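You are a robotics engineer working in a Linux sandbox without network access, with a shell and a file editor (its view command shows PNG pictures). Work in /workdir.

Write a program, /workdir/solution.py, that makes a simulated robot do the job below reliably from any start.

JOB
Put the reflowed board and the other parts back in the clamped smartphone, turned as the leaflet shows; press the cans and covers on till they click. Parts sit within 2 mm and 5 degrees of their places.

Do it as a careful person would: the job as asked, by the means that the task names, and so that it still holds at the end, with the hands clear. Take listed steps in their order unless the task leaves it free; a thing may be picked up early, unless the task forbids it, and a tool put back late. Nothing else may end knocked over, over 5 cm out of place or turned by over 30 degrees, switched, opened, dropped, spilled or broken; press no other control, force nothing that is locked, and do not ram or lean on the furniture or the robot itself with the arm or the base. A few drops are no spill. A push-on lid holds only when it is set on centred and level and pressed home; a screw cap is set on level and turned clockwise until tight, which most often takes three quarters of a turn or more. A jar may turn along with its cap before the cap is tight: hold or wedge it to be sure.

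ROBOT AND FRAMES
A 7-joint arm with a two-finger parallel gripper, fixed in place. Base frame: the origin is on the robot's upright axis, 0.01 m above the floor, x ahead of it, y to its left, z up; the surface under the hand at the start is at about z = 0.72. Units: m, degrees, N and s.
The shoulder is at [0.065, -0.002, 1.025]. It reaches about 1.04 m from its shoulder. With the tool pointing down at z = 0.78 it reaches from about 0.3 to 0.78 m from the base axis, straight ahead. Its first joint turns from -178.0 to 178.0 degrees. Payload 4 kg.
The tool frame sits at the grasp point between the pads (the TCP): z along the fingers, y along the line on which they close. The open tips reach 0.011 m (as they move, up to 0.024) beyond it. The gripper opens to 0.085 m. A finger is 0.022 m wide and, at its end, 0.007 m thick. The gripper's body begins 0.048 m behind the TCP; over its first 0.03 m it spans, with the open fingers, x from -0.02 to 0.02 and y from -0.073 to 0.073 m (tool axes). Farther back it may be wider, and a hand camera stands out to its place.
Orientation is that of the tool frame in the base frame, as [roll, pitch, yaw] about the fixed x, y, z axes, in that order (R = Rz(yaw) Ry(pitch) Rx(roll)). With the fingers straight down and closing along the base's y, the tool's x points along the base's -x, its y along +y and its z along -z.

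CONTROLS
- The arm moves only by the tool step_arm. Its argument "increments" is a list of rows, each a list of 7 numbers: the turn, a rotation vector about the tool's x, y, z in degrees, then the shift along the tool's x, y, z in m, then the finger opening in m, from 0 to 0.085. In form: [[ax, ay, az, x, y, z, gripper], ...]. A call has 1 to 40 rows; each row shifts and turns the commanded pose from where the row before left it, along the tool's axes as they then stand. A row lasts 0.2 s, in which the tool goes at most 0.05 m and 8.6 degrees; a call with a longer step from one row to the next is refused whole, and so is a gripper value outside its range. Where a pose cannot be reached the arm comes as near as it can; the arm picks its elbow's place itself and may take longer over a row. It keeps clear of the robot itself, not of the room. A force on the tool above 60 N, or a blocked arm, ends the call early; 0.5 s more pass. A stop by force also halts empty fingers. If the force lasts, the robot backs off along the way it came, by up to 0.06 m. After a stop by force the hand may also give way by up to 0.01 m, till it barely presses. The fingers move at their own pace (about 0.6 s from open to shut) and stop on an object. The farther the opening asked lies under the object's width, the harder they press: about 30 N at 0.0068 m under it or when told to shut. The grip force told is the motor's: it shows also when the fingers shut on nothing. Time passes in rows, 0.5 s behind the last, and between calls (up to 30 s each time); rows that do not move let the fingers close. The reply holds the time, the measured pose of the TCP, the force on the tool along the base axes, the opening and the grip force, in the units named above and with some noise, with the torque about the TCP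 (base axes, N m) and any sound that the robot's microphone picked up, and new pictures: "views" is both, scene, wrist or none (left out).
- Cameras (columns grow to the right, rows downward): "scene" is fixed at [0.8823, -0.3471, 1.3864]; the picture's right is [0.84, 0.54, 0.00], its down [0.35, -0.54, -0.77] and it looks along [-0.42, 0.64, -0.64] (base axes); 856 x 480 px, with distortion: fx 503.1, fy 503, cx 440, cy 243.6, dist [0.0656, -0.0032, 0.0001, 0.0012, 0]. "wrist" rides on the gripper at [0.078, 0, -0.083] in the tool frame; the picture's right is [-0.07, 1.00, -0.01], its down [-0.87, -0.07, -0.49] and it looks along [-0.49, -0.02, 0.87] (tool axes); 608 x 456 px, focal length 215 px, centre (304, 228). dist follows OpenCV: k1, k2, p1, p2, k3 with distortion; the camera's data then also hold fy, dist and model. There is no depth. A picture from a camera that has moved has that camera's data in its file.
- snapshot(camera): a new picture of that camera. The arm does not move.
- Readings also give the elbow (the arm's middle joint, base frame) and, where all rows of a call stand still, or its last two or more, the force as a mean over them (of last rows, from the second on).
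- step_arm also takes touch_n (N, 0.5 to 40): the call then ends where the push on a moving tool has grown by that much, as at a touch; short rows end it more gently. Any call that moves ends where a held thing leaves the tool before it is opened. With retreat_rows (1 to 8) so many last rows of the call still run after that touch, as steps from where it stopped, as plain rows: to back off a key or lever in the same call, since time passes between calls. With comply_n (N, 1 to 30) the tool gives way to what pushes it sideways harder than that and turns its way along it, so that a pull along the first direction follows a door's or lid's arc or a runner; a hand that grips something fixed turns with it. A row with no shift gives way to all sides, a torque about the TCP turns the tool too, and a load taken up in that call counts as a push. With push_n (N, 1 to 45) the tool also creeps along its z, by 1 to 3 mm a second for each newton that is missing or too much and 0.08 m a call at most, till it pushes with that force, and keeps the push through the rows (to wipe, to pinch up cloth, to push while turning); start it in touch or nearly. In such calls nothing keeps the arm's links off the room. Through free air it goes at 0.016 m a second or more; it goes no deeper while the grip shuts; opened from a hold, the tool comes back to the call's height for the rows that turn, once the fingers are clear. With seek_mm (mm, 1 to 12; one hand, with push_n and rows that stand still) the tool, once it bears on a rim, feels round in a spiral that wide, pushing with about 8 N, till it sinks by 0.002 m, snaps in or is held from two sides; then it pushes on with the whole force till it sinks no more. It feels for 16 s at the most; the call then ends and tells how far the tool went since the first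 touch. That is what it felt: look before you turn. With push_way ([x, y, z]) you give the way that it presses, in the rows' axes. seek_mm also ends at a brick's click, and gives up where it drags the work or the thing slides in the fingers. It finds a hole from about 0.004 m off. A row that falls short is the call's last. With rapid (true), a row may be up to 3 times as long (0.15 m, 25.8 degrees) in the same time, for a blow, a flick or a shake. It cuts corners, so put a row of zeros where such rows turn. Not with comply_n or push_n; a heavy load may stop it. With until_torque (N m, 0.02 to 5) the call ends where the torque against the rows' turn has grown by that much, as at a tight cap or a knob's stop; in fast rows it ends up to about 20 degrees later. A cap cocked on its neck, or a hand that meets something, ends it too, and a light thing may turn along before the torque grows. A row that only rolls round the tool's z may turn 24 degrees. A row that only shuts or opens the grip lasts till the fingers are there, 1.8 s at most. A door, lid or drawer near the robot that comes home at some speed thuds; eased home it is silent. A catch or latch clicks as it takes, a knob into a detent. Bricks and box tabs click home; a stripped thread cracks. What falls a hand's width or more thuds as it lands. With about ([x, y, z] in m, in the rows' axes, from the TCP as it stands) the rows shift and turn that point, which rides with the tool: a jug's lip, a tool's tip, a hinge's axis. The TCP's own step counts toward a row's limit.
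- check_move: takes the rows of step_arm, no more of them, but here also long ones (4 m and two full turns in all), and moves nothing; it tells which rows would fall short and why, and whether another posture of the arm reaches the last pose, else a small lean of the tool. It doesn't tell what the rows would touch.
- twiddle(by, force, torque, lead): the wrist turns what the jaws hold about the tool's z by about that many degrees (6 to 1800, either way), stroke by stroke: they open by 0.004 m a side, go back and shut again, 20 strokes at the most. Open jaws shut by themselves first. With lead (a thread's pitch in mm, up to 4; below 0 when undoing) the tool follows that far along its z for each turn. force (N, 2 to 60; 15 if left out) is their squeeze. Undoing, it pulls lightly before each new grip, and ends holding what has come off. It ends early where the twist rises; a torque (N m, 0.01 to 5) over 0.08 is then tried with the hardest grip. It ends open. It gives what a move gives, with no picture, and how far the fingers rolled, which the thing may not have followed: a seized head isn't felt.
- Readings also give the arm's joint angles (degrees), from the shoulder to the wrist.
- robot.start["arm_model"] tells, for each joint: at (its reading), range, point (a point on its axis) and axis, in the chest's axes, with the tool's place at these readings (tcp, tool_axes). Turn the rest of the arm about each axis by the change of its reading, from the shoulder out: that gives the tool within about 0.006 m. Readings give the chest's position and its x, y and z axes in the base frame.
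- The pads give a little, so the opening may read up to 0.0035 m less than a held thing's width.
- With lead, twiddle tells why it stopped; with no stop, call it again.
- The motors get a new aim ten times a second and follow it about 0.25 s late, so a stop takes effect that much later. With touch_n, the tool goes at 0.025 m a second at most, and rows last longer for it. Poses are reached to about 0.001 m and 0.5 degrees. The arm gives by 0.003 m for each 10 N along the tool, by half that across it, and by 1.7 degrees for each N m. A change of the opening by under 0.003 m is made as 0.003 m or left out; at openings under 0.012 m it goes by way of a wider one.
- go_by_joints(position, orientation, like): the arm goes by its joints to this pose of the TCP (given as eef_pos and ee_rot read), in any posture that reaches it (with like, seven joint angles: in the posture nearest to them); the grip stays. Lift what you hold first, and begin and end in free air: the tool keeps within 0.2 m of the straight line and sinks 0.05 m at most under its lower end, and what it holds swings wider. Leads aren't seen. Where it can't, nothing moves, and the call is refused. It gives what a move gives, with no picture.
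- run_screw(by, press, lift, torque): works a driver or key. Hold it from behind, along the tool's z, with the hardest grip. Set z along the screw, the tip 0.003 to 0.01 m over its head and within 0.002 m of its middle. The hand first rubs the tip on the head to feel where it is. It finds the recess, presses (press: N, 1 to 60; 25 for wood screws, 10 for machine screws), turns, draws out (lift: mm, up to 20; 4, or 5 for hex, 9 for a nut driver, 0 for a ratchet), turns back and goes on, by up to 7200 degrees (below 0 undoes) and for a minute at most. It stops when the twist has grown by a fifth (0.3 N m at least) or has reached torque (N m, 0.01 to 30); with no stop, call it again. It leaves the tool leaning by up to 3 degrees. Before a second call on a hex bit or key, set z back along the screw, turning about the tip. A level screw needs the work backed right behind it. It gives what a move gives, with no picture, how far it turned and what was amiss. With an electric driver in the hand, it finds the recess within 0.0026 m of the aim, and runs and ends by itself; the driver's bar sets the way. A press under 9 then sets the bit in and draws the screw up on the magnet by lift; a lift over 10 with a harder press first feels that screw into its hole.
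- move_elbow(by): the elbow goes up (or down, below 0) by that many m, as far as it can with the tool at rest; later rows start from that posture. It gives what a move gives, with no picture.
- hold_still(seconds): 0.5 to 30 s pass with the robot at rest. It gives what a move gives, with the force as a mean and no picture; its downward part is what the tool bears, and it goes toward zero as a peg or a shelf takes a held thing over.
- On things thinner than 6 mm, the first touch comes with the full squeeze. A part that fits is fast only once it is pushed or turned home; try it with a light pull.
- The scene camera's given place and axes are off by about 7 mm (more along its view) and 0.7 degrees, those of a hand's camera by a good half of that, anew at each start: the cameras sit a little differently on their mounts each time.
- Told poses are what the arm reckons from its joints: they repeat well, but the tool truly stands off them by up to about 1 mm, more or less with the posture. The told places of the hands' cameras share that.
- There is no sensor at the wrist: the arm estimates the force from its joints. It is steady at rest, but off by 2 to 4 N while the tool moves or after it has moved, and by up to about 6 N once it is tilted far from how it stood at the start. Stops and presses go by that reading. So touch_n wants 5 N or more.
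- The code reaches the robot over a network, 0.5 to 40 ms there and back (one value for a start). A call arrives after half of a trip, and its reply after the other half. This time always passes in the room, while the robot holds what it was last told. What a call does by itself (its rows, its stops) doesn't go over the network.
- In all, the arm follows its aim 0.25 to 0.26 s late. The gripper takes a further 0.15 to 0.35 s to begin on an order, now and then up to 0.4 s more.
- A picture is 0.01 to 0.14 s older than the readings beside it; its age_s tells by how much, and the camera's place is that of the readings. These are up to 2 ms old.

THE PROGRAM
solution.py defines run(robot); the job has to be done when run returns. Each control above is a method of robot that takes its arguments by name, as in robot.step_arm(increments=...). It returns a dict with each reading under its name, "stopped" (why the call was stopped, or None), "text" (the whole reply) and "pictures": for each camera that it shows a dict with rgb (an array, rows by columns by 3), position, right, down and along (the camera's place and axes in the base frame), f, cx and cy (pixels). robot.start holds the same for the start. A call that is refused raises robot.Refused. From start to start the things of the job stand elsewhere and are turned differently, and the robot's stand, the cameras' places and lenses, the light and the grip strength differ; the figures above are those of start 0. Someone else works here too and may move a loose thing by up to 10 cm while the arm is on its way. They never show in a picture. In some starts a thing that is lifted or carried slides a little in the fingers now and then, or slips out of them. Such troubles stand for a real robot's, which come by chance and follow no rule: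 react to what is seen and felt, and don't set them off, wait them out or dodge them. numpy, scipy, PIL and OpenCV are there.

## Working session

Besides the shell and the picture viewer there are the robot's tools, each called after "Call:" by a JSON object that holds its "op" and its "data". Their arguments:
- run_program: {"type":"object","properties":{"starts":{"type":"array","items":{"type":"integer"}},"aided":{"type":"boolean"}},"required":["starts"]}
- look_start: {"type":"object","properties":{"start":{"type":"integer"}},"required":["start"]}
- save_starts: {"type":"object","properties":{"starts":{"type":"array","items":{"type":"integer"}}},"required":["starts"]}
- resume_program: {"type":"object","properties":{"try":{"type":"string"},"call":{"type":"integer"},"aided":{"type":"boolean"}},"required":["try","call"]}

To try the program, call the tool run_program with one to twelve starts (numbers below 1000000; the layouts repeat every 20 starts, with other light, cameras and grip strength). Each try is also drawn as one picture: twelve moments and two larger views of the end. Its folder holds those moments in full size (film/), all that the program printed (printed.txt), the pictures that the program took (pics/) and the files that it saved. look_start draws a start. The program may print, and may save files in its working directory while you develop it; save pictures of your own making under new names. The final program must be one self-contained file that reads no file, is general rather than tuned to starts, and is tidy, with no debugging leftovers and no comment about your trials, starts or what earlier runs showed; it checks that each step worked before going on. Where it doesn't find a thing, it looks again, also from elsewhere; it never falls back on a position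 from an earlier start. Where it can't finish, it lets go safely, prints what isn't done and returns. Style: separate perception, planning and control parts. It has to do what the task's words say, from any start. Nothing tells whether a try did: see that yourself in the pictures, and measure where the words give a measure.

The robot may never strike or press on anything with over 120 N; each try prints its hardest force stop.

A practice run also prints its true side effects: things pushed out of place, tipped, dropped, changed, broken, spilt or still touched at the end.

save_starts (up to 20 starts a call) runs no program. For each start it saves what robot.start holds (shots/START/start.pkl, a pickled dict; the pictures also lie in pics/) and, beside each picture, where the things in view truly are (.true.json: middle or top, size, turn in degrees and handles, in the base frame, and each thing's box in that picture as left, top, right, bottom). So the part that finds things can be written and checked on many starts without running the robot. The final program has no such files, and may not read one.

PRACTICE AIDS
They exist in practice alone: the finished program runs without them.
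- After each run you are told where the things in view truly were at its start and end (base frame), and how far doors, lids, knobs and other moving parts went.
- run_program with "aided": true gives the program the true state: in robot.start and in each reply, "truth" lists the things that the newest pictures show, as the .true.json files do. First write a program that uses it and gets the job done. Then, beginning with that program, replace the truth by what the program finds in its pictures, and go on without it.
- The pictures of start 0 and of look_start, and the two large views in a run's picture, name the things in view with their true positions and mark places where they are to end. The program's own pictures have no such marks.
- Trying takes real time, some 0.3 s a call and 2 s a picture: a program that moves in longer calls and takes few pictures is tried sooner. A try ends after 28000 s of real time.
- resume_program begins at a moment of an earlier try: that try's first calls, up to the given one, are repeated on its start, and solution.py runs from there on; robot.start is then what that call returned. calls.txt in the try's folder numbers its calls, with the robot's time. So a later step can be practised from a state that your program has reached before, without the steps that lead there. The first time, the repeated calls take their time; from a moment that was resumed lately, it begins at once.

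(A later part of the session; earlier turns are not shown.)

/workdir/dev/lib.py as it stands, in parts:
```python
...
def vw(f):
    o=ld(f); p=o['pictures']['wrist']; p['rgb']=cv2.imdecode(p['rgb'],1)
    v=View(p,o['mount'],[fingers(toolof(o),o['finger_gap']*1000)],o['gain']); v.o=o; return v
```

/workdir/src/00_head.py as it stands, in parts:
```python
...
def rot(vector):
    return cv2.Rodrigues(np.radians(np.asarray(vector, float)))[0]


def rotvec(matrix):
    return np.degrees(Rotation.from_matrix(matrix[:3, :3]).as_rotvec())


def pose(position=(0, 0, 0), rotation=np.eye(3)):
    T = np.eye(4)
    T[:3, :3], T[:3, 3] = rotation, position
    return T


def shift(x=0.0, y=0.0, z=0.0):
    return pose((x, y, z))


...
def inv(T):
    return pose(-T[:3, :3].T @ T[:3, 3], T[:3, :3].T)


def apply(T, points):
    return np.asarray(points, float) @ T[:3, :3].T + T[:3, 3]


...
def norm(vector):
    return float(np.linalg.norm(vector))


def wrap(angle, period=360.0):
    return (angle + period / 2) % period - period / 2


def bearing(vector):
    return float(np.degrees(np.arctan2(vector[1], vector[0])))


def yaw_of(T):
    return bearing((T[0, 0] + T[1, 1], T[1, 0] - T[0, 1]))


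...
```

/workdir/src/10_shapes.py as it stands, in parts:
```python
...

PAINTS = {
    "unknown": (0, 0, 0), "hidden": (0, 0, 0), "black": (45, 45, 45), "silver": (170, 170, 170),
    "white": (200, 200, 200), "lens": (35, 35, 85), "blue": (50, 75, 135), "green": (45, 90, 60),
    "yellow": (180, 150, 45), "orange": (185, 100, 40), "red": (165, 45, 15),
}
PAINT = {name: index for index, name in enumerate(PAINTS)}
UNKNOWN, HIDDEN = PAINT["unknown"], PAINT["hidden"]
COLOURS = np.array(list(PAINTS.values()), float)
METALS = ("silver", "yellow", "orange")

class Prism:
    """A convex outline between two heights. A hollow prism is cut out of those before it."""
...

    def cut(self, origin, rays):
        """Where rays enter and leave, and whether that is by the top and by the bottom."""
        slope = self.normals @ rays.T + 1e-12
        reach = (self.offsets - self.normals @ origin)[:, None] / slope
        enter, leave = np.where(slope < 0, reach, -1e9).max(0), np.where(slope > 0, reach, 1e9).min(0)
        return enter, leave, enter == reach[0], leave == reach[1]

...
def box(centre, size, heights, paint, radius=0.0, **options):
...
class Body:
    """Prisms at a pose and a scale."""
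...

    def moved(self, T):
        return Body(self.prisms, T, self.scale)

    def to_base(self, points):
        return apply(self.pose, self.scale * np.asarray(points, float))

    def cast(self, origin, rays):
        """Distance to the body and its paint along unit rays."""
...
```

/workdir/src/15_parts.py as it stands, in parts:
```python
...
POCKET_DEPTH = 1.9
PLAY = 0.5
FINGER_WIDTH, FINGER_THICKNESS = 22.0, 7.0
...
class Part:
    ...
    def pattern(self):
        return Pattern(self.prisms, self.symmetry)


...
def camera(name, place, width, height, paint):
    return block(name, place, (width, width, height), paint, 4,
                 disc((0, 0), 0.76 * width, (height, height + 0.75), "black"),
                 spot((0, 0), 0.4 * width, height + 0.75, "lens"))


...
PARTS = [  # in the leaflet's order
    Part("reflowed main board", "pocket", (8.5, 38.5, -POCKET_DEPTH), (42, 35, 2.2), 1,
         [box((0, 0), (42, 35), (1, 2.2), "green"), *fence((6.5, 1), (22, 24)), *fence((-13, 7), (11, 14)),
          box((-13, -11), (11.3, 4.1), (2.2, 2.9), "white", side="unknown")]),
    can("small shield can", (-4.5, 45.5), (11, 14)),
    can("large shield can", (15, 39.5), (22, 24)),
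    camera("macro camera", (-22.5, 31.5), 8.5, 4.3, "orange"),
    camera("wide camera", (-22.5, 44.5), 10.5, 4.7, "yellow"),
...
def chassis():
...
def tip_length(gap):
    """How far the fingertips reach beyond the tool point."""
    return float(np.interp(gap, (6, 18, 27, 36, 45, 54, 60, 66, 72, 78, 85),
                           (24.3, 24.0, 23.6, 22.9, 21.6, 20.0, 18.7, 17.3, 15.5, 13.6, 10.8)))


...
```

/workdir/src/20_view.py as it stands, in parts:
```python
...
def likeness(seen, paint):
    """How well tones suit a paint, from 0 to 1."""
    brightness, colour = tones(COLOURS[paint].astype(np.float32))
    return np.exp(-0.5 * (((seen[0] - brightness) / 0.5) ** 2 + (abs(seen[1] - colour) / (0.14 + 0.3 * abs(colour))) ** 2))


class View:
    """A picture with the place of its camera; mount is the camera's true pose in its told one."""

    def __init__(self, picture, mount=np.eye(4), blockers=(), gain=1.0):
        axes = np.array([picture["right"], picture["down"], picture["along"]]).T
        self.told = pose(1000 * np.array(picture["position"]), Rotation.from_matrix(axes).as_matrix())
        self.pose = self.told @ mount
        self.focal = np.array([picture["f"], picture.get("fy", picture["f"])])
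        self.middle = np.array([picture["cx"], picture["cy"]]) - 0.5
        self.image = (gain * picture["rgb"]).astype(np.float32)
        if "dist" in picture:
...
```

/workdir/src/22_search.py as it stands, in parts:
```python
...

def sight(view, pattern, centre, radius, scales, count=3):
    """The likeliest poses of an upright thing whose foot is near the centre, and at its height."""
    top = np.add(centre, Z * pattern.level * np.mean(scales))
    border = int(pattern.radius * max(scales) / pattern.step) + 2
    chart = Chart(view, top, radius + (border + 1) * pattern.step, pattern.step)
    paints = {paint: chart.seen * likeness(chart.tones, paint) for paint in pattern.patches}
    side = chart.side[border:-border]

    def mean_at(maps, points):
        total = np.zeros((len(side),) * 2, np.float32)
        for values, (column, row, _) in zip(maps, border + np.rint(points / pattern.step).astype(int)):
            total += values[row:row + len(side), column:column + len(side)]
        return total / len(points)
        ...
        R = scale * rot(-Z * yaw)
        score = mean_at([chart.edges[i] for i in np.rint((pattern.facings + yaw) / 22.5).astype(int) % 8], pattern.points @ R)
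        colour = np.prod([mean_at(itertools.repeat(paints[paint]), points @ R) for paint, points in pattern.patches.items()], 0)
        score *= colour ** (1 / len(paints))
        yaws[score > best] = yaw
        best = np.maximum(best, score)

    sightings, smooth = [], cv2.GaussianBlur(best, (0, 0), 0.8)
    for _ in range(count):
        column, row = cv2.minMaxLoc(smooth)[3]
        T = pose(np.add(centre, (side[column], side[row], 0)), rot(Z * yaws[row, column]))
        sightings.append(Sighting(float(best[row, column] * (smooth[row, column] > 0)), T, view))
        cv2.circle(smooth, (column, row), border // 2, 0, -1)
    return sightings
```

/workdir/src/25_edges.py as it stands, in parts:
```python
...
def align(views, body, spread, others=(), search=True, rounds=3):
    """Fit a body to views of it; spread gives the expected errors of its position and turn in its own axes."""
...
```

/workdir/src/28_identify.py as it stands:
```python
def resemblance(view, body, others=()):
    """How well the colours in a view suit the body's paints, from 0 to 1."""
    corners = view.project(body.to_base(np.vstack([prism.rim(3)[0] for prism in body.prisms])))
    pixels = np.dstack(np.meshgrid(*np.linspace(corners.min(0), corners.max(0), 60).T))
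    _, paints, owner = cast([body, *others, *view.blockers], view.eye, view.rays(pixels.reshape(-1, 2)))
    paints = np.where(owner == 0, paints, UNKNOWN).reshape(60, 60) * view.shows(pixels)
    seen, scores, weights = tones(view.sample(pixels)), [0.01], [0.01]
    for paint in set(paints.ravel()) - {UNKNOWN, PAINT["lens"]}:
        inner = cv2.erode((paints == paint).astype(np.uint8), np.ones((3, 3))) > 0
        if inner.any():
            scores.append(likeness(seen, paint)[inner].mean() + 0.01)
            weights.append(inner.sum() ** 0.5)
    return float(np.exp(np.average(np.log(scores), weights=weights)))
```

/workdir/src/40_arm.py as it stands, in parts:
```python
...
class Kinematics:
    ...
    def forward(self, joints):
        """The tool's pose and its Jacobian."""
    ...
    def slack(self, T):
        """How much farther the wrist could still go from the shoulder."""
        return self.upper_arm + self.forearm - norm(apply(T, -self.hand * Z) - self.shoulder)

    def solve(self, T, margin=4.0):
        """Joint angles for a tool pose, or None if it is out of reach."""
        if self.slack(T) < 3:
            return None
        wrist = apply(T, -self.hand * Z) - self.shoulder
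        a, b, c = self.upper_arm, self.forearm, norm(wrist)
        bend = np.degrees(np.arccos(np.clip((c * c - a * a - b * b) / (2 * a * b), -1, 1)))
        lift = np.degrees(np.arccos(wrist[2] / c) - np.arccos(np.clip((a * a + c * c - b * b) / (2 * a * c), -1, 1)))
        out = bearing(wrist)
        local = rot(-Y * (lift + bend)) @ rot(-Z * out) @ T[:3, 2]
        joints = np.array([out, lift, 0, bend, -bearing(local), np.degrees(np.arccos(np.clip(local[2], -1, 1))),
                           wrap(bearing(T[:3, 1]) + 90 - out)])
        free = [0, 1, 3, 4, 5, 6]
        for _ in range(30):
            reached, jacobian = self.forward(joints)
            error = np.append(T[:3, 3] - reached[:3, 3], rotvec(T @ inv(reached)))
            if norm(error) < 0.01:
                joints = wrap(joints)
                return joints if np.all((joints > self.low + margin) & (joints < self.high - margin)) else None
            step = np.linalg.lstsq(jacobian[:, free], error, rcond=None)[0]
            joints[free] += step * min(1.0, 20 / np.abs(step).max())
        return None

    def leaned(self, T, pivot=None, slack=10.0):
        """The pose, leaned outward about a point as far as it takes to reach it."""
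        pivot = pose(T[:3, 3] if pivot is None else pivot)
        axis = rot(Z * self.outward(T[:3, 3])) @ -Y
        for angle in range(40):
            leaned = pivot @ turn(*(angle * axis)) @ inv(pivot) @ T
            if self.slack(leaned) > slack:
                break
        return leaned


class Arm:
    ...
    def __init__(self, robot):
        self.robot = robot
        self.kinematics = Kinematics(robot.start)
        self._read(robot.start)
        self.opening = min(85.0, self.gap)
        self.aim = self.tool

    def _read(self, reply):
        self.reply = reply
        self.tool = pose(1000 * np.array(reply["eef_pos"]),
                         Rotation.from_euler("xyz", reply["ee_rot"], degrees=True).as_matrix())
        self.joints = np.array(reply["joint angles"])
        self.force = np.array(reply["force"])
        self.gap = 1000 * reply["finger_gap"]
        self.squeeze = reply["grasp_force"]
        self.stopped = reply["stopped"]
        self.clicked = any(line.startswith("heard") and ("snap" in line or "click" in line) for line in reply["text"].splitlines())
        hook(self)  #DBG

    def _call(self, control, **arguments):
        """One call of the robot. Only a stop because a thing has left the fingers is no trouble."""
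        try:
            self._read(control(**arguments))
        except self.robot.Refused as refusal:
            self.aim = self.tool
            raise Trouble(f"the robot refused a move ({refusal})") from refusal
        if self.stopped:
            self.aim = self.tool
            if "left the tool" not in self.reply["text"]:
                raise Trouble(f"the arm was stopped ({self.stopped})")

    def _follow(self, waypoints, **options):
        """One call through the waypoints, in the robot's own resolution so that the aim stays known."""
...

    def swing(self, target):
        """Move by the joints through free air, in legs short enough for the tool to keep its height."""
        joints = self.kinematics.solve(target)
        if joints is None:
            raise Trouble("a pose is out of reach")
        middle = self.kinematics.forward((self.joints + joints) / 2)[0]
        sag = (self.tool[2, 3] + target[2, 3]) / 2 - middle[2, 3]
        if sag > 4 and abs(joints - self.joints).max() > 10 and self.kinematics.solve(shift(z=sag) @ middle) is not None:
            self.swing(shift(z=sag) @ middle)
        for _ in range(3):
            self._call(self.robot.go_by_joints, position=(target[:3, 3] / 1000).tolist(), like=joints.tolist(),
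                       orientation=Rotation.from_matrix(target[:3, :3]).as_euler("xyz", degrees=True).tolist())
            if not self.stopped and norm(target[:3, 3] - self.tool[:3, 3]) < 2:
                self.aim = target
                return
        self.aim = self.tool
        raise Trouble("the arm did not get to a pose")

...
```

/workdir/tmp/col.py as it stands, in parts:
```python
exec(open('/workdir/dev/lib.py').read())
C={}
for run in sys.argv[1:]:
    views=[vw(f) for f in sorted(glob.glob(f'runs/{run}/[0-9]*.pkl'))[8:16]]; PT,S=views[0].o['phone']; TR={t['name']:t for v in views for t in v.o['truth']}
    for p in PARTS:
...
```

```bash
cd /workdir && python - <<'E'
def sub(f,*pairs):
    s=open(f).read()
    for a,b in pairs:
        assert a in s,(f,a); s=s.replace(a,b)
    open(f,'w').write(s)
open('dev/sub.py','w').write('''def sub(f,*pairs):
    s=open(f).read()
    for a,b in pairs:
        assert a in s,(f,a); s=s.replace(a,b)
    open(f,'w').write(s)
def cut(f,a,b,new):
    s=open(f).read(); i=s.index(a); j=s.index(b,i+1) if b else len(s); open(f,'w').write(s[:i]+new+s[j:])
''')
exec(open('dev/sub.py').read())
cut('src/10_shapes.py','PAINTS = {','PAINT = ','''PAINTS = {
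    "unknown": (0, 0, 0), "hidden": (0, 0, 0), "black": (50, 50, 52), "silver": (170, 170, 170),
    "white": (185, 185, 185), "lens": (45, 45, 85), "blue": (60, 82, 128), "green": (58, 86, 72),
    "yellow": (170, 138, 70), "copper": (135, 88, 62), "orange": (175, 110, 50), "red": (165, 45, 25),
}
''')
sub('src/10_shapes.py',('("silver", "yellow", "orange")','("silver", "yellow", "copper")'),
('''    def cut(self, origin''','''    def moved(self, T):
        """The prism shifted and turned about the upright."""
        names = list(PAINTS)
        return Prism(self.outline @ T[:2, :2].T + T[:2, 3], T[2, 3] + np.array([self.low, self.high]),
                     names[self.paint], names[self.side], self.hollow)

    def cut(self, origin'''))
sub('src/15_parts.py',('8.5, 4.3, "orange"','8.5, 4.3, "copper"'),("(6, 18, 27,","(0, 6, 18, 27,"),("(24.3, 24.0,","(23.8, 24.3, 24.0,"),
('''    camera("macro camera", (-22.5, 31.5), 8.5, 4.3, "copper"),
    camera("wide camera", (-22.5, 44.5), 10.5, 4.7, "yellow"),
''','''    camera("macro camera", (-22.5, 31.5), 8.5, 4.3, "copper"),
    camera("wide camera", (-22.5, 44.5), 10.5, 4.7, "yellow"),
'''))
cut('src/20_view.py','    return np.exp(-0.5 * (((seen','\n\nclass View','''    miss = (seen[1] - colour) * np.exp(-1j * np.angle(colour))
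    return np.exp(-0.5 * (((seen[0] - brightness) / 0.45) ** 2 + (miss.real / (0.15 + 0.3 * abs(colour))) ** 2
                          + (miss.imag / (0.15 + 0.1 * abs(colour))) ** 2))
''')
sub('src/22_search.py',('scales, count=3):','scales, count=3, taken=()):'),
('and at its height."""','and at its height.\n\n    Places inside the taken outlines are left out.\n    """'),
('''    for _ in range(count):
        column''','''    for outline in taken:
        cv2.fillConvexPoly(smooth, np.rint((outline - centre[:2] - side[0]) / pattern.step).astype(np.int32), 0)
    for _ in range(count):
        column'''))
cut('src/40_arm.py','    def solve(self','    def leaned','''    def solve(self, T):
        """Joint angles for a tool pose, or None if it is out of reach. The elbow tips aside only if it has to."""
        if self.slack(T) < 3:
            return None
        wrist = apply(T, -self.hand * Z) - self.shoulder
        a, b, c = self.upper_arm, self.forearm, norm(wrist)
        bend = np.degrees(np.arccos(np.clip((c * c - a * a - b * b) / (2 * a * b), -1, 1)))
        lift = np.degrees(np.arccos(wrist[2] / c) - np.arccos(np.clip((a * a + c * c - b * b) / (2 * a * c), -1, 1)))
        out = bearing(wrist)
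        local = rot(-Y * (lift + bend)) @ rot(-Z * out) @ T[:3, 2]
        joints = np.array([out, lift, 0, bend, -bearing(local), np.degrees(np.arccos(np.clip(local[2], -1, 1))),
                           wrap(bearing(T[:3, 1]) + 90 - out)])
        free = [0, 1, 3, 4, 5, 6]
        for joints[2] in (0, 25, -25, 45, -45):
            for _ in range(20):
                reached, jacobian = self.forward(joints)
                error = np.append(T[:3, 3] - reached[:3, 3], rotvec(T @ inv(reached)))
                if norm(error) < 0.01:
                    break
                step = np.linalg.lstsq(jacobian[:, free], error, rcond=None)[0]
                joints[free] = wrap(joints[free] + step * min(1.0, 20 / np.abs(step).max()))
            if norm(error) < 0.01 and np.all((joints > self.low + 4) & (joints < self.high - 4)):
                return joints
        return None

''')
sub('src/40_arm.py',('def swing(self, target):','def swing(self, target, splits=2):'),
('if sag > 4 and abs(joints - self.joints).max() > 10 and self','if splits and 4 < sag < 60 and self'),
('            self.swing(shift(z=sag) @ middle)\n','            self.swing(shift(z=sag) @ middle, splits - 1)\n            return self.swing(target, splits - 1)\n'),
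('> 1.3:','> 1.1:'),
('''        self._read(robot.start)
''','''        self.clicks = 0
        self.lost_at = None   # where a thing last left the fingers
        self._read(robot.start)
'''),('self.clicked = any','self.clicks += any'),
('''({self.stopped})")
''','''({self.stopped})")
            self.lost_at = self.tool[:3, 3]
'''))
E
cat >> src/28_identify.py <<'E'
def footprint(body, size, margin):
    return body.to_base(np.insert(box((0, 0), np.add(size[:2], 2 * margin), (0, 0), "unknown").outline, 2, 0, 1))[:, :2]


def best_fit(part, sightings, scale, least=0.7):
    """The body that suits one of the sightings best in its edges and colours, or None if none suits."""
    spread = (2, 2, 3, 3, 3, 2) if part.kind == "back" else (1, 1, 0.7, 1, 1, 4)
    best, merit = None, 0.0
    for sighting in sorted(sightings, key=lambda s: -s.score)[:8]:
        if sighting.score > 0.1:
            fit = align([sighting.view], Body(part.prisms, sighting.pose, scale), spread)
            colour = resemblance(sighting.view, fit.body)
            quality = fit.support * fit.count / (fit.count + 10) * (colour * sighting.score) ** 0.3
            if fit.support > least and fit.count > 15 and colour > 0.3 and quality > merit:
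                best, merit = fit.body, quality
                best.info = (sighting.score, fit.support, fit.count, colour)  #DBG
    return best


def identify(views, parts, phone, levels, refuted):
    """The bodies of those parts that the views show; levels are the heights that they may stand on.

    Larger parts come first, so that their details are not taken for smaller ones.
    """
    found = {}
    for part in sorted(parts, key=lambda part: -part.size[0] * part.size[1]):
        taken = [footprint(body, other.size, 3) for other, body in found.items()] + refuted.get(part, [])
        sightings = []
        for view, level in itertools.product(views, [BENCH] if part.kind == "back" else levels):
            height = phone.to_base((0, 0, level - part.hollow * (level == STAND)))[2]
            centre = np.append(apply(view.pose, 80 * Z)[:2], height)
            hidden = [footprint(phone, (66, 176), 0)] if level < 0 else []
            sightings += sight(view, part.pattern, centre, 140, [phone.scale], 3, taken + hidden)
        body = best_fit(part, sightings, phone.scale)
        if body:
            found[part] = body
    return found


E
sed -i 's/^PLAY = 0.5/PLAY = 0.5\nSTAND, BENCH = -16.0, -27.0   # heights of the stands on the mats, and about that of the mats and the bench/' src/15_parts.py
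cat > tmp/id2.py <<'E'
exec(open('/workdir/dev/lib.py').read())
for run in sys.argv[1:]:
    views=[vw(f) for f in sorted(glob.glob(f'runs/{run}/[0-9]*.pkl'))[8:16]]; PT,S=views[0].o['phone']; TR={t['name']:t for v in views for t in v.o.get('truth',[])}
    t0=time.time(); F=identify(views,PARTS,Body(chassis(),PT,S),[STAND],{}); out=[]
    for p in PARTS:
        if p not in F: out.append(p.name+' MISSING'); continue
        b=F[p]; ok=p.name in TR and norm(b.pose[:2,3]-1000*np.array(TR[p.name]['centre'][:2]))<2.5 and abs(wrap(yaw_of(b.pose)-TR[p.name]['yaw'],360/p.symmetry))<8
        if not ok or b.info[1]<.85 or b.info[3]<.55: out.append(f"{p.name[:8]} {np.array(b.info)}"+('' if ok else ' WRONG' if p.name in TR else f' ?{b.pose[:2,3].round()}'))
    print(run,round(time.time()-t0),'; '.join(out).replace('  ',' '))
E
OMP_NUM_THREADS=1 python tmp/id2.py 021_start11 021_start25 022_start20 022_start22 022_start23 022_start33
```

```text
021_start11 19 selfie camera MISSING
021_start25 18 selfie camera MISSING; card tra [ 0.4  0.82 154.   0.67]
022_start20 19 macro camera MISSING; selfie camera MISSING; loudspea [ 0.64  0.84 148.   0.82]; card tray MISSING
022_start22 19 macro ca [ 0.34 0.91 82.  0.49]; wide cam [ 0.45  0.92 112.   0.54]; selfie c [ 0.29 0.72 43.  0.49]; loudspea [ 0.64  0.79 114.   0.75]; coin mot [ 0.45 0.76 68.  0.67]; back cov [ 0.64  0.75 304.   0.95] WRONG
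022_start23 18 macro ca [ 0.3  0.9 68.  0.39]; wide cam [ 0.47  0.84 112.   0.64]; selfie camera MISSING; port boa [ 0.48  0.74 121.   0.76]; lower co [ 0.62  0.82 131.   0.93]; card tra [ 0.78  0.85 146.   0.96]; back cov [ 0.64  0.76 220.   0.96] WRONG
022_start33 18 macro ca [ 0.35 0.96 84.  0.49]; selfie c [ 0.39 1.  42.  0.47]; port boa [ 0.57  0.78 121.   0.84]; back cov [ 0.53  0.84 335.   0.82]
```

```bash
cd /workdir && ls && wc -l src/*.py dev/*.py
```

```text
__pycache__
calls_log.txt
dev
exp.sh
pics
runs
shots
solution.py
src
start0
tmp
   87 src/00_head.py
  105 src/10_shapes.py
  132 src/15_parts.py
   66 src/20_view.py
  113 src/22_search.py
  118 src/25_edges.py
   54 src/28_identify.py
  182 src/40_arm.py
   76 src/50_survey.py
   69 dev/ba0.py
   55 dev/base.py
   24 dev/dbg.py
   26 dev/edgefit.py
   45 dev/exp1.py
   14 dev/exp10.py
   19 dev/exp11.py
    4 dev/exp12.py
   23 dev/exp2.py
   18 dev/exp3.py
   22 dev/exp4.py
   15 dev/exp5.py
   19 dev/exp6.py
   13 dev/exp7.py
   19 dev/exp8.py
    9 dev/exp9.py
   50 dev/lib.py
   96 dev/man.py
   48 dev/man2.py
   76 dev/shapefit.py
    7 dev/sub.py
   40 dev/vis.py
 1644 total
```

```bash
cd /workdir && cat src/00_head.py src/10_shapes.py src/15_parts.py
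```

```text
"""Reassemble the clamped smartphone.

Lengths are millimetres and angles degrees; poses are 4 x 4 matrices in the base frame.
The file has four parts: shapes, perception, control and planning.
"""
import copy
import functools
import itertools
from dataclasses import dataclass, field

import cv2
import numpy as np
from scipy.optimize import least_squares
from scipy.spatial.transform import Rotation


# =============================================================================================
# Geometry helpers
# =============================================================================================

X, Y, Z = np.eye(3)


def rot(vector):
    return cv2.Rodrigues(np.radians(np.asarray(vector, float)))[0]


def rotvec(matrix):
    return np.degrees(Rotation.from_matrix(matrix[:3, :3]).as_rotvec())


def pose(position=(0, 0, 0), rotation=np.eye(3)):
    T = np.eye(4)
    T[:3, :3], T[:3, 3] = rotation, position
    return T


def shift(x=0.0, y=0.0, z=0.0):
    return pose((x, y, z))


def turn(x=0.0, y=0.0, z=0.0):
    return pose(rotation=rot((x, y, z)))


def inv(T):
    return pose(-T[:3, :3].T @ T[:3, 3], T[:3, :3].T)


def apply(T, points):
    return np.asarray(points, float) @ T[:3, :3].T + T[:3, 3]


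def unit(vectors):
    return vectors / (np.linalg.norm(vectors, axis=-1, keepdims=True) + 1e-12)


def norm(vector):
    return float(np.linalg.norm(vector))


def wrap(angle, period=360.0):
    return (angle + period / 2) % period - period / 2


def bearing(vector):
    return float(np.degrees(np.arctan2(vector[1], vector[0])))


def yaw_of(T):
    return bearing((T[0, 0] + T[1, 1], T[1, 0] - T[0, 1]))


def tilt_of(T):
    return float(np.degrees(np.arccos(np.clip(T[2, 2], -1, 1))))


def between(A, B, share):
    """The pose that share of the way from A to B."""
    return pose(A[:3, 3] + share * (B[:3, 3] - A[:3, 3]), A[:3, :3] @ rot(share * rotvec(inv(A) @ B)))


def hand_down(position, heading):
    """Tool pose with the fingers down and its x axis, the camera's side, toward the heading."""
    return pose(position, rot(Z * heading) @ np.diag([1.0, -1.0, -1.0]))


# =============================================================================================
# Shapes: solids made of upright prisms
# =============================================================================================

PAINTS = {
    "unknown": (0, 0, 0), "hidden": (0, 0, 0), "black": (50, 50, 52), "silver": (170, 170, 170),
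    "white": (185, 185, 185), "lens": (45, 45, 85), "blue": (60, 82, 128), "green": (58, 86, 72),
    "yellow": (170, 138, 70), "copper": (135, 88, 62), "orange": (175, 110, 50), "red": (165, 45, 25),
}
PAINT = {name: index for index, name in enumerate(PAINTS)}
UNKNOWN, HIDDEN = PAINT["unknown"], PAINT["hidden"]
COLOURS = np.array(list(PAINTS.values()), float)
METALS = ("silver", "yellow", "copper")


class Prism:
    """A convex outline between two heights. A hollow prism is cut out of those before it."""

    def __init__(self, outline, heights, paint, side=None, hollow=False):
        self.outline, (self.low, self.high), self.hollow = np.array(outline, float), heights, hollow
        self.paint = PAINT[paint]
        self.side = PAINT[side or ("unknown" if paint in METALS else paint)]  # metal sides mirror the room
        along = unit(np.roll(self.outline, -1, 0) - self.outline)
        walls = np.column_stack([along[:, 1], -along[:, 0], np.zeros(len(along))])
        self.normals = np.vstack([Z, -Z, walls])
        self.offsets = np.r_[self.high, -self.low, (walls[:, :2] * self.outline).sum(1)]

    def moved(self, T):
        """The prism shifted and turned about the upright."""
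        names = list(PAINTS)
        return Prism(self.outline @ T[:2, :2].T + T[:2, 3], T[2, 3] + np.array([self.low, self.high]),
                     names[self.paint], names[self.side], self.hollow)

    def cut(self, origin, rays):
        """Where rays enter and leave, and whether that is by the top and by the bottom."""
        slope = self.normals @ rays.T + 1e-12
        reach = (self.offsets - self.normals @ origin)[:, None] / slope
        enter, leave = np.where(slope < 0, reach, -1e9).max(0), np.where(slope > 0, reach, 1e9).min(0)
        return enter, leave, enter == reach[0], leave == reach[1]

    def rim(self, spacing):
        """Points along the upper and the lower outline, and their tangents."""
        sides = np.roll(self.outline, -1, 0) - self.outline
        ends = np.cumsum(np.linalg.norm(sides, axis=1))
        count = max(8, int(ends[-1] / spacing))
        way = (np.arange(count) + 0.5) * ends[-1] / count
        which = np.searchsorted(ends, way)
        along = unit(sides)[which]
        flat = self.outline[which] + sides[which] - (ends[which] - way)[:, None] * along
        points = np.vstack([np.insert(flat, 2, height, 1) for height in (self.high, self.low)])
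        tangents = np.tile(np.insert(along, 2, 0, 1), (2, 1))
        keep = slice(count if self.high - self.low < 0.25 else None)
        return points[keep], tangents[keep]


def box(centre, size, heights, paint, radius=0.0, **options):
    outline = []
    for quarter, sign in enumerate([(1, 1), (-1, 1), (-1, -1), (1, -1)]):
        pivot = np.add(centre, np.multiply(sign, np.divide(size, 2) - radius))
        angles = np.radians(90 * quarter + np.linspace(0, 90, 5 if radius else 1))
        outline.extend(pivot + radius * np.column_stack([np.cos(angles), np.sin(angles)]))
    return Prism(outline, heights, paint, **options)


def disc(centre, diameter, heights, paint, **options):
    angles = np.radians(np.arange(0, 360, 18))
    return Prism(centre + diameter / 2 * np.column_stack([np.cos(angles), np.sin(angles)]), heights, paint, **options)


@dataclass
class Body:
    """Prisms at a pose and a scale."""
    prisms: list
    pose: np.ndarray
    scale: float = 1.0

    def moved(self, T):
        return Body(self.prisms, T, self.scale)

    def to_base(self, points):
        return apply(self.pose, self.scale * np.asarray(points, float))

    def cast(self, origin, rays):
        """Distance to the body and its paint along unit rays."""
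        origin, rays = apply(inv(self.pose), origin) / self.scale, rays @ self.pose[:3, :3]
        depth, paint = np.full(len(rays), np.inf), np.full(len(rays), UNKNOWN)
        side = paint.copy()
        for prism in self.prisms:
            enter, leave, by_top, by_floor = prism.cut(origin, rays)
            if prism.hollow:
                hit = (enter < depth + 1e-3) & (depth < leave)
                depth[hit], paint[hit] = leave[hit], np.where(by_floor, prism.paint, side)[hit]
            else:
                hit = (enter > 0) & (enter < leave) & (enter < depth + 1e-3)
                depth[hit], paint[hit], side[hit] = enter[hit], np.where(by_top, prism.paint, prism.side)[hit], prism.side
        return depth * self.scale, paint


def cast(bodies, origin, rays):
    """Distance, paint and number of the first body that each ray meets."""
    depth, paint = map(np.array, zip(*[body.cast(origin, rays) for body in bodies]))
    first, each = depth.argmin(0), np.arange(len(rays))
    return depth[first, each], paint[first, each], np.where(np.isfinite(depth.min(0)), first, -1)


# =============================================================================================
# Shapes: the phone, its parts and the fingers, at nominal size
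#
# The phone's frame has y toward the camera end and z = 0 on top of the chassis. A part's frame
# lies in the middle of its foot, turned as the leaflet shows it in the phone.
# =============================================================================================

POCKET_DEPTH = 1.9
PLAY = 0.5
STAND, BENCH = -16.0, -27.0   # heights of the stands on the mats, and about that of the mats and the bench
FINGER_WIDTH, FINGER_THICKNESS = 22.0, 7.0


@dataclass(eq=False)
class Part:
    name: str
    kind: str          # "pocket", "can", "cover", "tray" or "back": how it is fitted
    seat: tuple        # its place in the phone's frame
    size: tuple        # length, width and height of the block that the fingers take
    symmetry: int      # how many turns of it are alike
    prisms: list
    hollow: float = 0.0  # how far it sinks over a narrow stand

    @property
    def height(self):
        return max(prism.high for prism in self.prisms)

    def pattern(self):
        return Pattern(self.prisms, self.symmetry)


def label(centre, size, height, paint):
    return box(centre, size, (height, height + 0.02), paint)


def spot(centre, diameter, height, paint):
    return disc(centre, diameter, (height, height + 0.02), paint)


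def block(name, place, size, paint, symmetry, *details):
    return Part(name, "pocket", (*place, -POCKET_DEPTH), size, symmetry,
                [box((0, 0), size[:2], (0, size[2]), paint), *details])


def camera(name, place, width, height, paint):
    return block(name, place, (width, width, height), paint, 4,
                 disc((0, 0), 0.76 * width, (height, height + 0.75), "black"),
                 spot((0, 0), 0.4 * width, height + 0.75, "lens"))


def fence(centre, size):
    return [box(centre, size, (2.2, 3.3), "silver"),
            box(centre, np.subtract(size, 2), (2.2, 3.3), "green", side="unknown", hollow=True)]


def can(name, place, fence_size):
    size = (*np.add(fence_size, 1.7), 1.8)
    holes = [spot(np.multiply(fence_size, corner) / 4, 0.8, 1.8, "black") for corner in itertools.product((-1, 1), (-1, 1))]
    return Part(name, "can", (*place, 0.4), size, 2, [box((0, 0), size[:2], (0, 1.8), "silver"), *holes], 1.3)


def cover(name, place, size, patch, paint):
    lips = [box((0, side * (size[1] - 1) / 2), (size[0], 1), (0, 2.2), "black") for side in (-1, 1)]
    return Part(name, "cover", (*place, 0.0), (*size, 3.0), 2,
                [box((0, 0), size, (2.2, 3), "black"), *lips, label((0, 0), patch, 3, paint)], 2.2)


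def back_cover():
    prisms = [box((0, 0), (66, 140), (0, 6.5), "blue", radius=7), box((-22.5, 46.1), (15.7, 41), (6.5, 7.9), "black", radius=4)]
    for y, diameter in ((59, 11.2), (44.5, 9.1), (31.5, 7.4)):
        prisms += [spot((-22.5, y), diameter, 7.9, "white"), spot((-22.5, y), 0.64 * diameter, 7.92, "lens")]
    return Part("back cover", "back", (0, 0, -1.5), (66, 140, 6.5), 1, prisms)


PARTS = [  # in the leaflet's order
    Part("reflowed main board", "pocket", (8.5, 38.5, -POCKET_DEPTH), (42, 35, 2.2), 1,
         [box((0, 0), (42, 35), (1, 2.2), "green"), *fence((6.5, 1), (22, 24)), *fence((-13, 7), (11, 14)),
          box((-13, -11), (11.3, 4.1), (2.2, 2.9), "white", side="unknown")]),
    can("small shield can", (-4.5, 45.5), (11, 14)),
    can("large shield can", (15, 39.5), (22, 24)),
    camera("macro camera", (-22.5, 31.5), 8.5, 4.3, "copper"),
    camera("wide camera", (-22.5, 44.5), 10.5, 4.7, "yellow"),
    camera("main camera", (-22.5, 59), 13, 5.3, "silver"),
    block("earpiece", (17, 62.8), (13, 6.5, 3.7), "silver", 2, label((0, 0), (9, 3), 3.7, "black")),
    camera("selfie camera", (0, 62.8), 7, 3.3, "black"),
    block("audio jack", (-26, -58.5), (7, 14, 4.1), "black", 1, box((0, -5), (7.1, 4.1), (0, 4.2), "white")),
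    Part("port board", "pocket", (-10, -57.5, -POCKET_DEPTH), (21, 16, 1.2), 1,
         [box((0, 0), (21, 16), (0, 1.2), "blue"), box((0, -4.3), (8.7, 7), (1.2, 3.7), "silver")]),
    block("loudspeaker", (21.8, -57.5), (15.5, 16, 4.3), "black", 1, label((0, -3), (12.3, 8.2), 4.3, "silver")),
    Part("coin motor", "pocket", (7.2, -57.5, -POCKET_DEPTH), (9, 9, 3.6), 24,
         [disc((0, 0), 9, (0, 3.6), "silver"), spot((0, 0), 6.4, 3.6, "blue")]),
    block("phone battery", (0, -13.8), (56, 64, 4.5), "black", 1, label((0, 28.1), (56, 7.8), 4.5, "orange")),
    cover("lower cover", (-4.4, -57.5), (34, 19.5), (22.2, 5.2), "silver"),
    cover("board cover", (8.5, 38.5), (45, 38), (30, 22), "orange"),
    Part("card tray", "tray", (20.2, 36.1, -4.1), (26, 15, 1.3), 1,
         [box((0, 0), (26, 15), (0, 1.3), "silver"), box((13.9, 0), (1.8, 17.5), (-0.5, 2.1), "blue"),
          label((-0.5, 0), (7, 6), 1.3, "yellow")]),
    back_cover(),
]


def chassis():
    floor = 0.25 - POCKET_DEPTH
    prisms = [box((0, 0), (66, 140), (-7, -1.5), "unknown", radius=7), box((0, 0), (63, 137), (-3, 0), "black", radius=5)]
    for part in PARTS:
        if part.kind == "pocket":
            prisms.append(box(part.seat[:2], np.add(part.size[:2], PLAY), (floor, 0), "white", hollow=True))
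    return [*prisms, label((-10, -13.8), (12, 64), floor, "orange")]


def clamps():
    return [prism for end in (-1, 1)
            for prism in (box((0, end * 79), (39, 17), (-20, -2), "red"), spot((0, end * 80.5), 8, -2, "white"))]


def tip_length(gap):
    """How far the fingertips reach beyond the tool point."""
    return float(np.interp(gap, (0, 6, 18, 27, 36, 45, 54, 60, 66, 72, 78, 85),
                           (23.8, 24.3, 24.0, 23.6, 22.9, 21.6, 20.0, 18.7, 17.3, 15.5, 13.6, 10.8)))


def fingers(tool, gap):
    """A generous hull of the fingers, for telling what they hide."""
    tip, prisms = tip_length(gap), []
    for side in (-1, 1):
        prisms.append(box((0, side * (gap / 2 + 3.6)), (23.5, 8), (tip - 38, tip + 0.5), "hidden"))
        prisms.append(box((0, side * (gap / 2 + 7)), (20, 13), (tip - 38, tip - 3), "hidden"))
        prisms.append(box((0, side * (gap / 2 + 24)), (36, 50), (-60, tip - 33), "hidden"))
    return Body([*prisms, box((0, 0), (60, 150), (-80, -40), "hidden")], tool)
```

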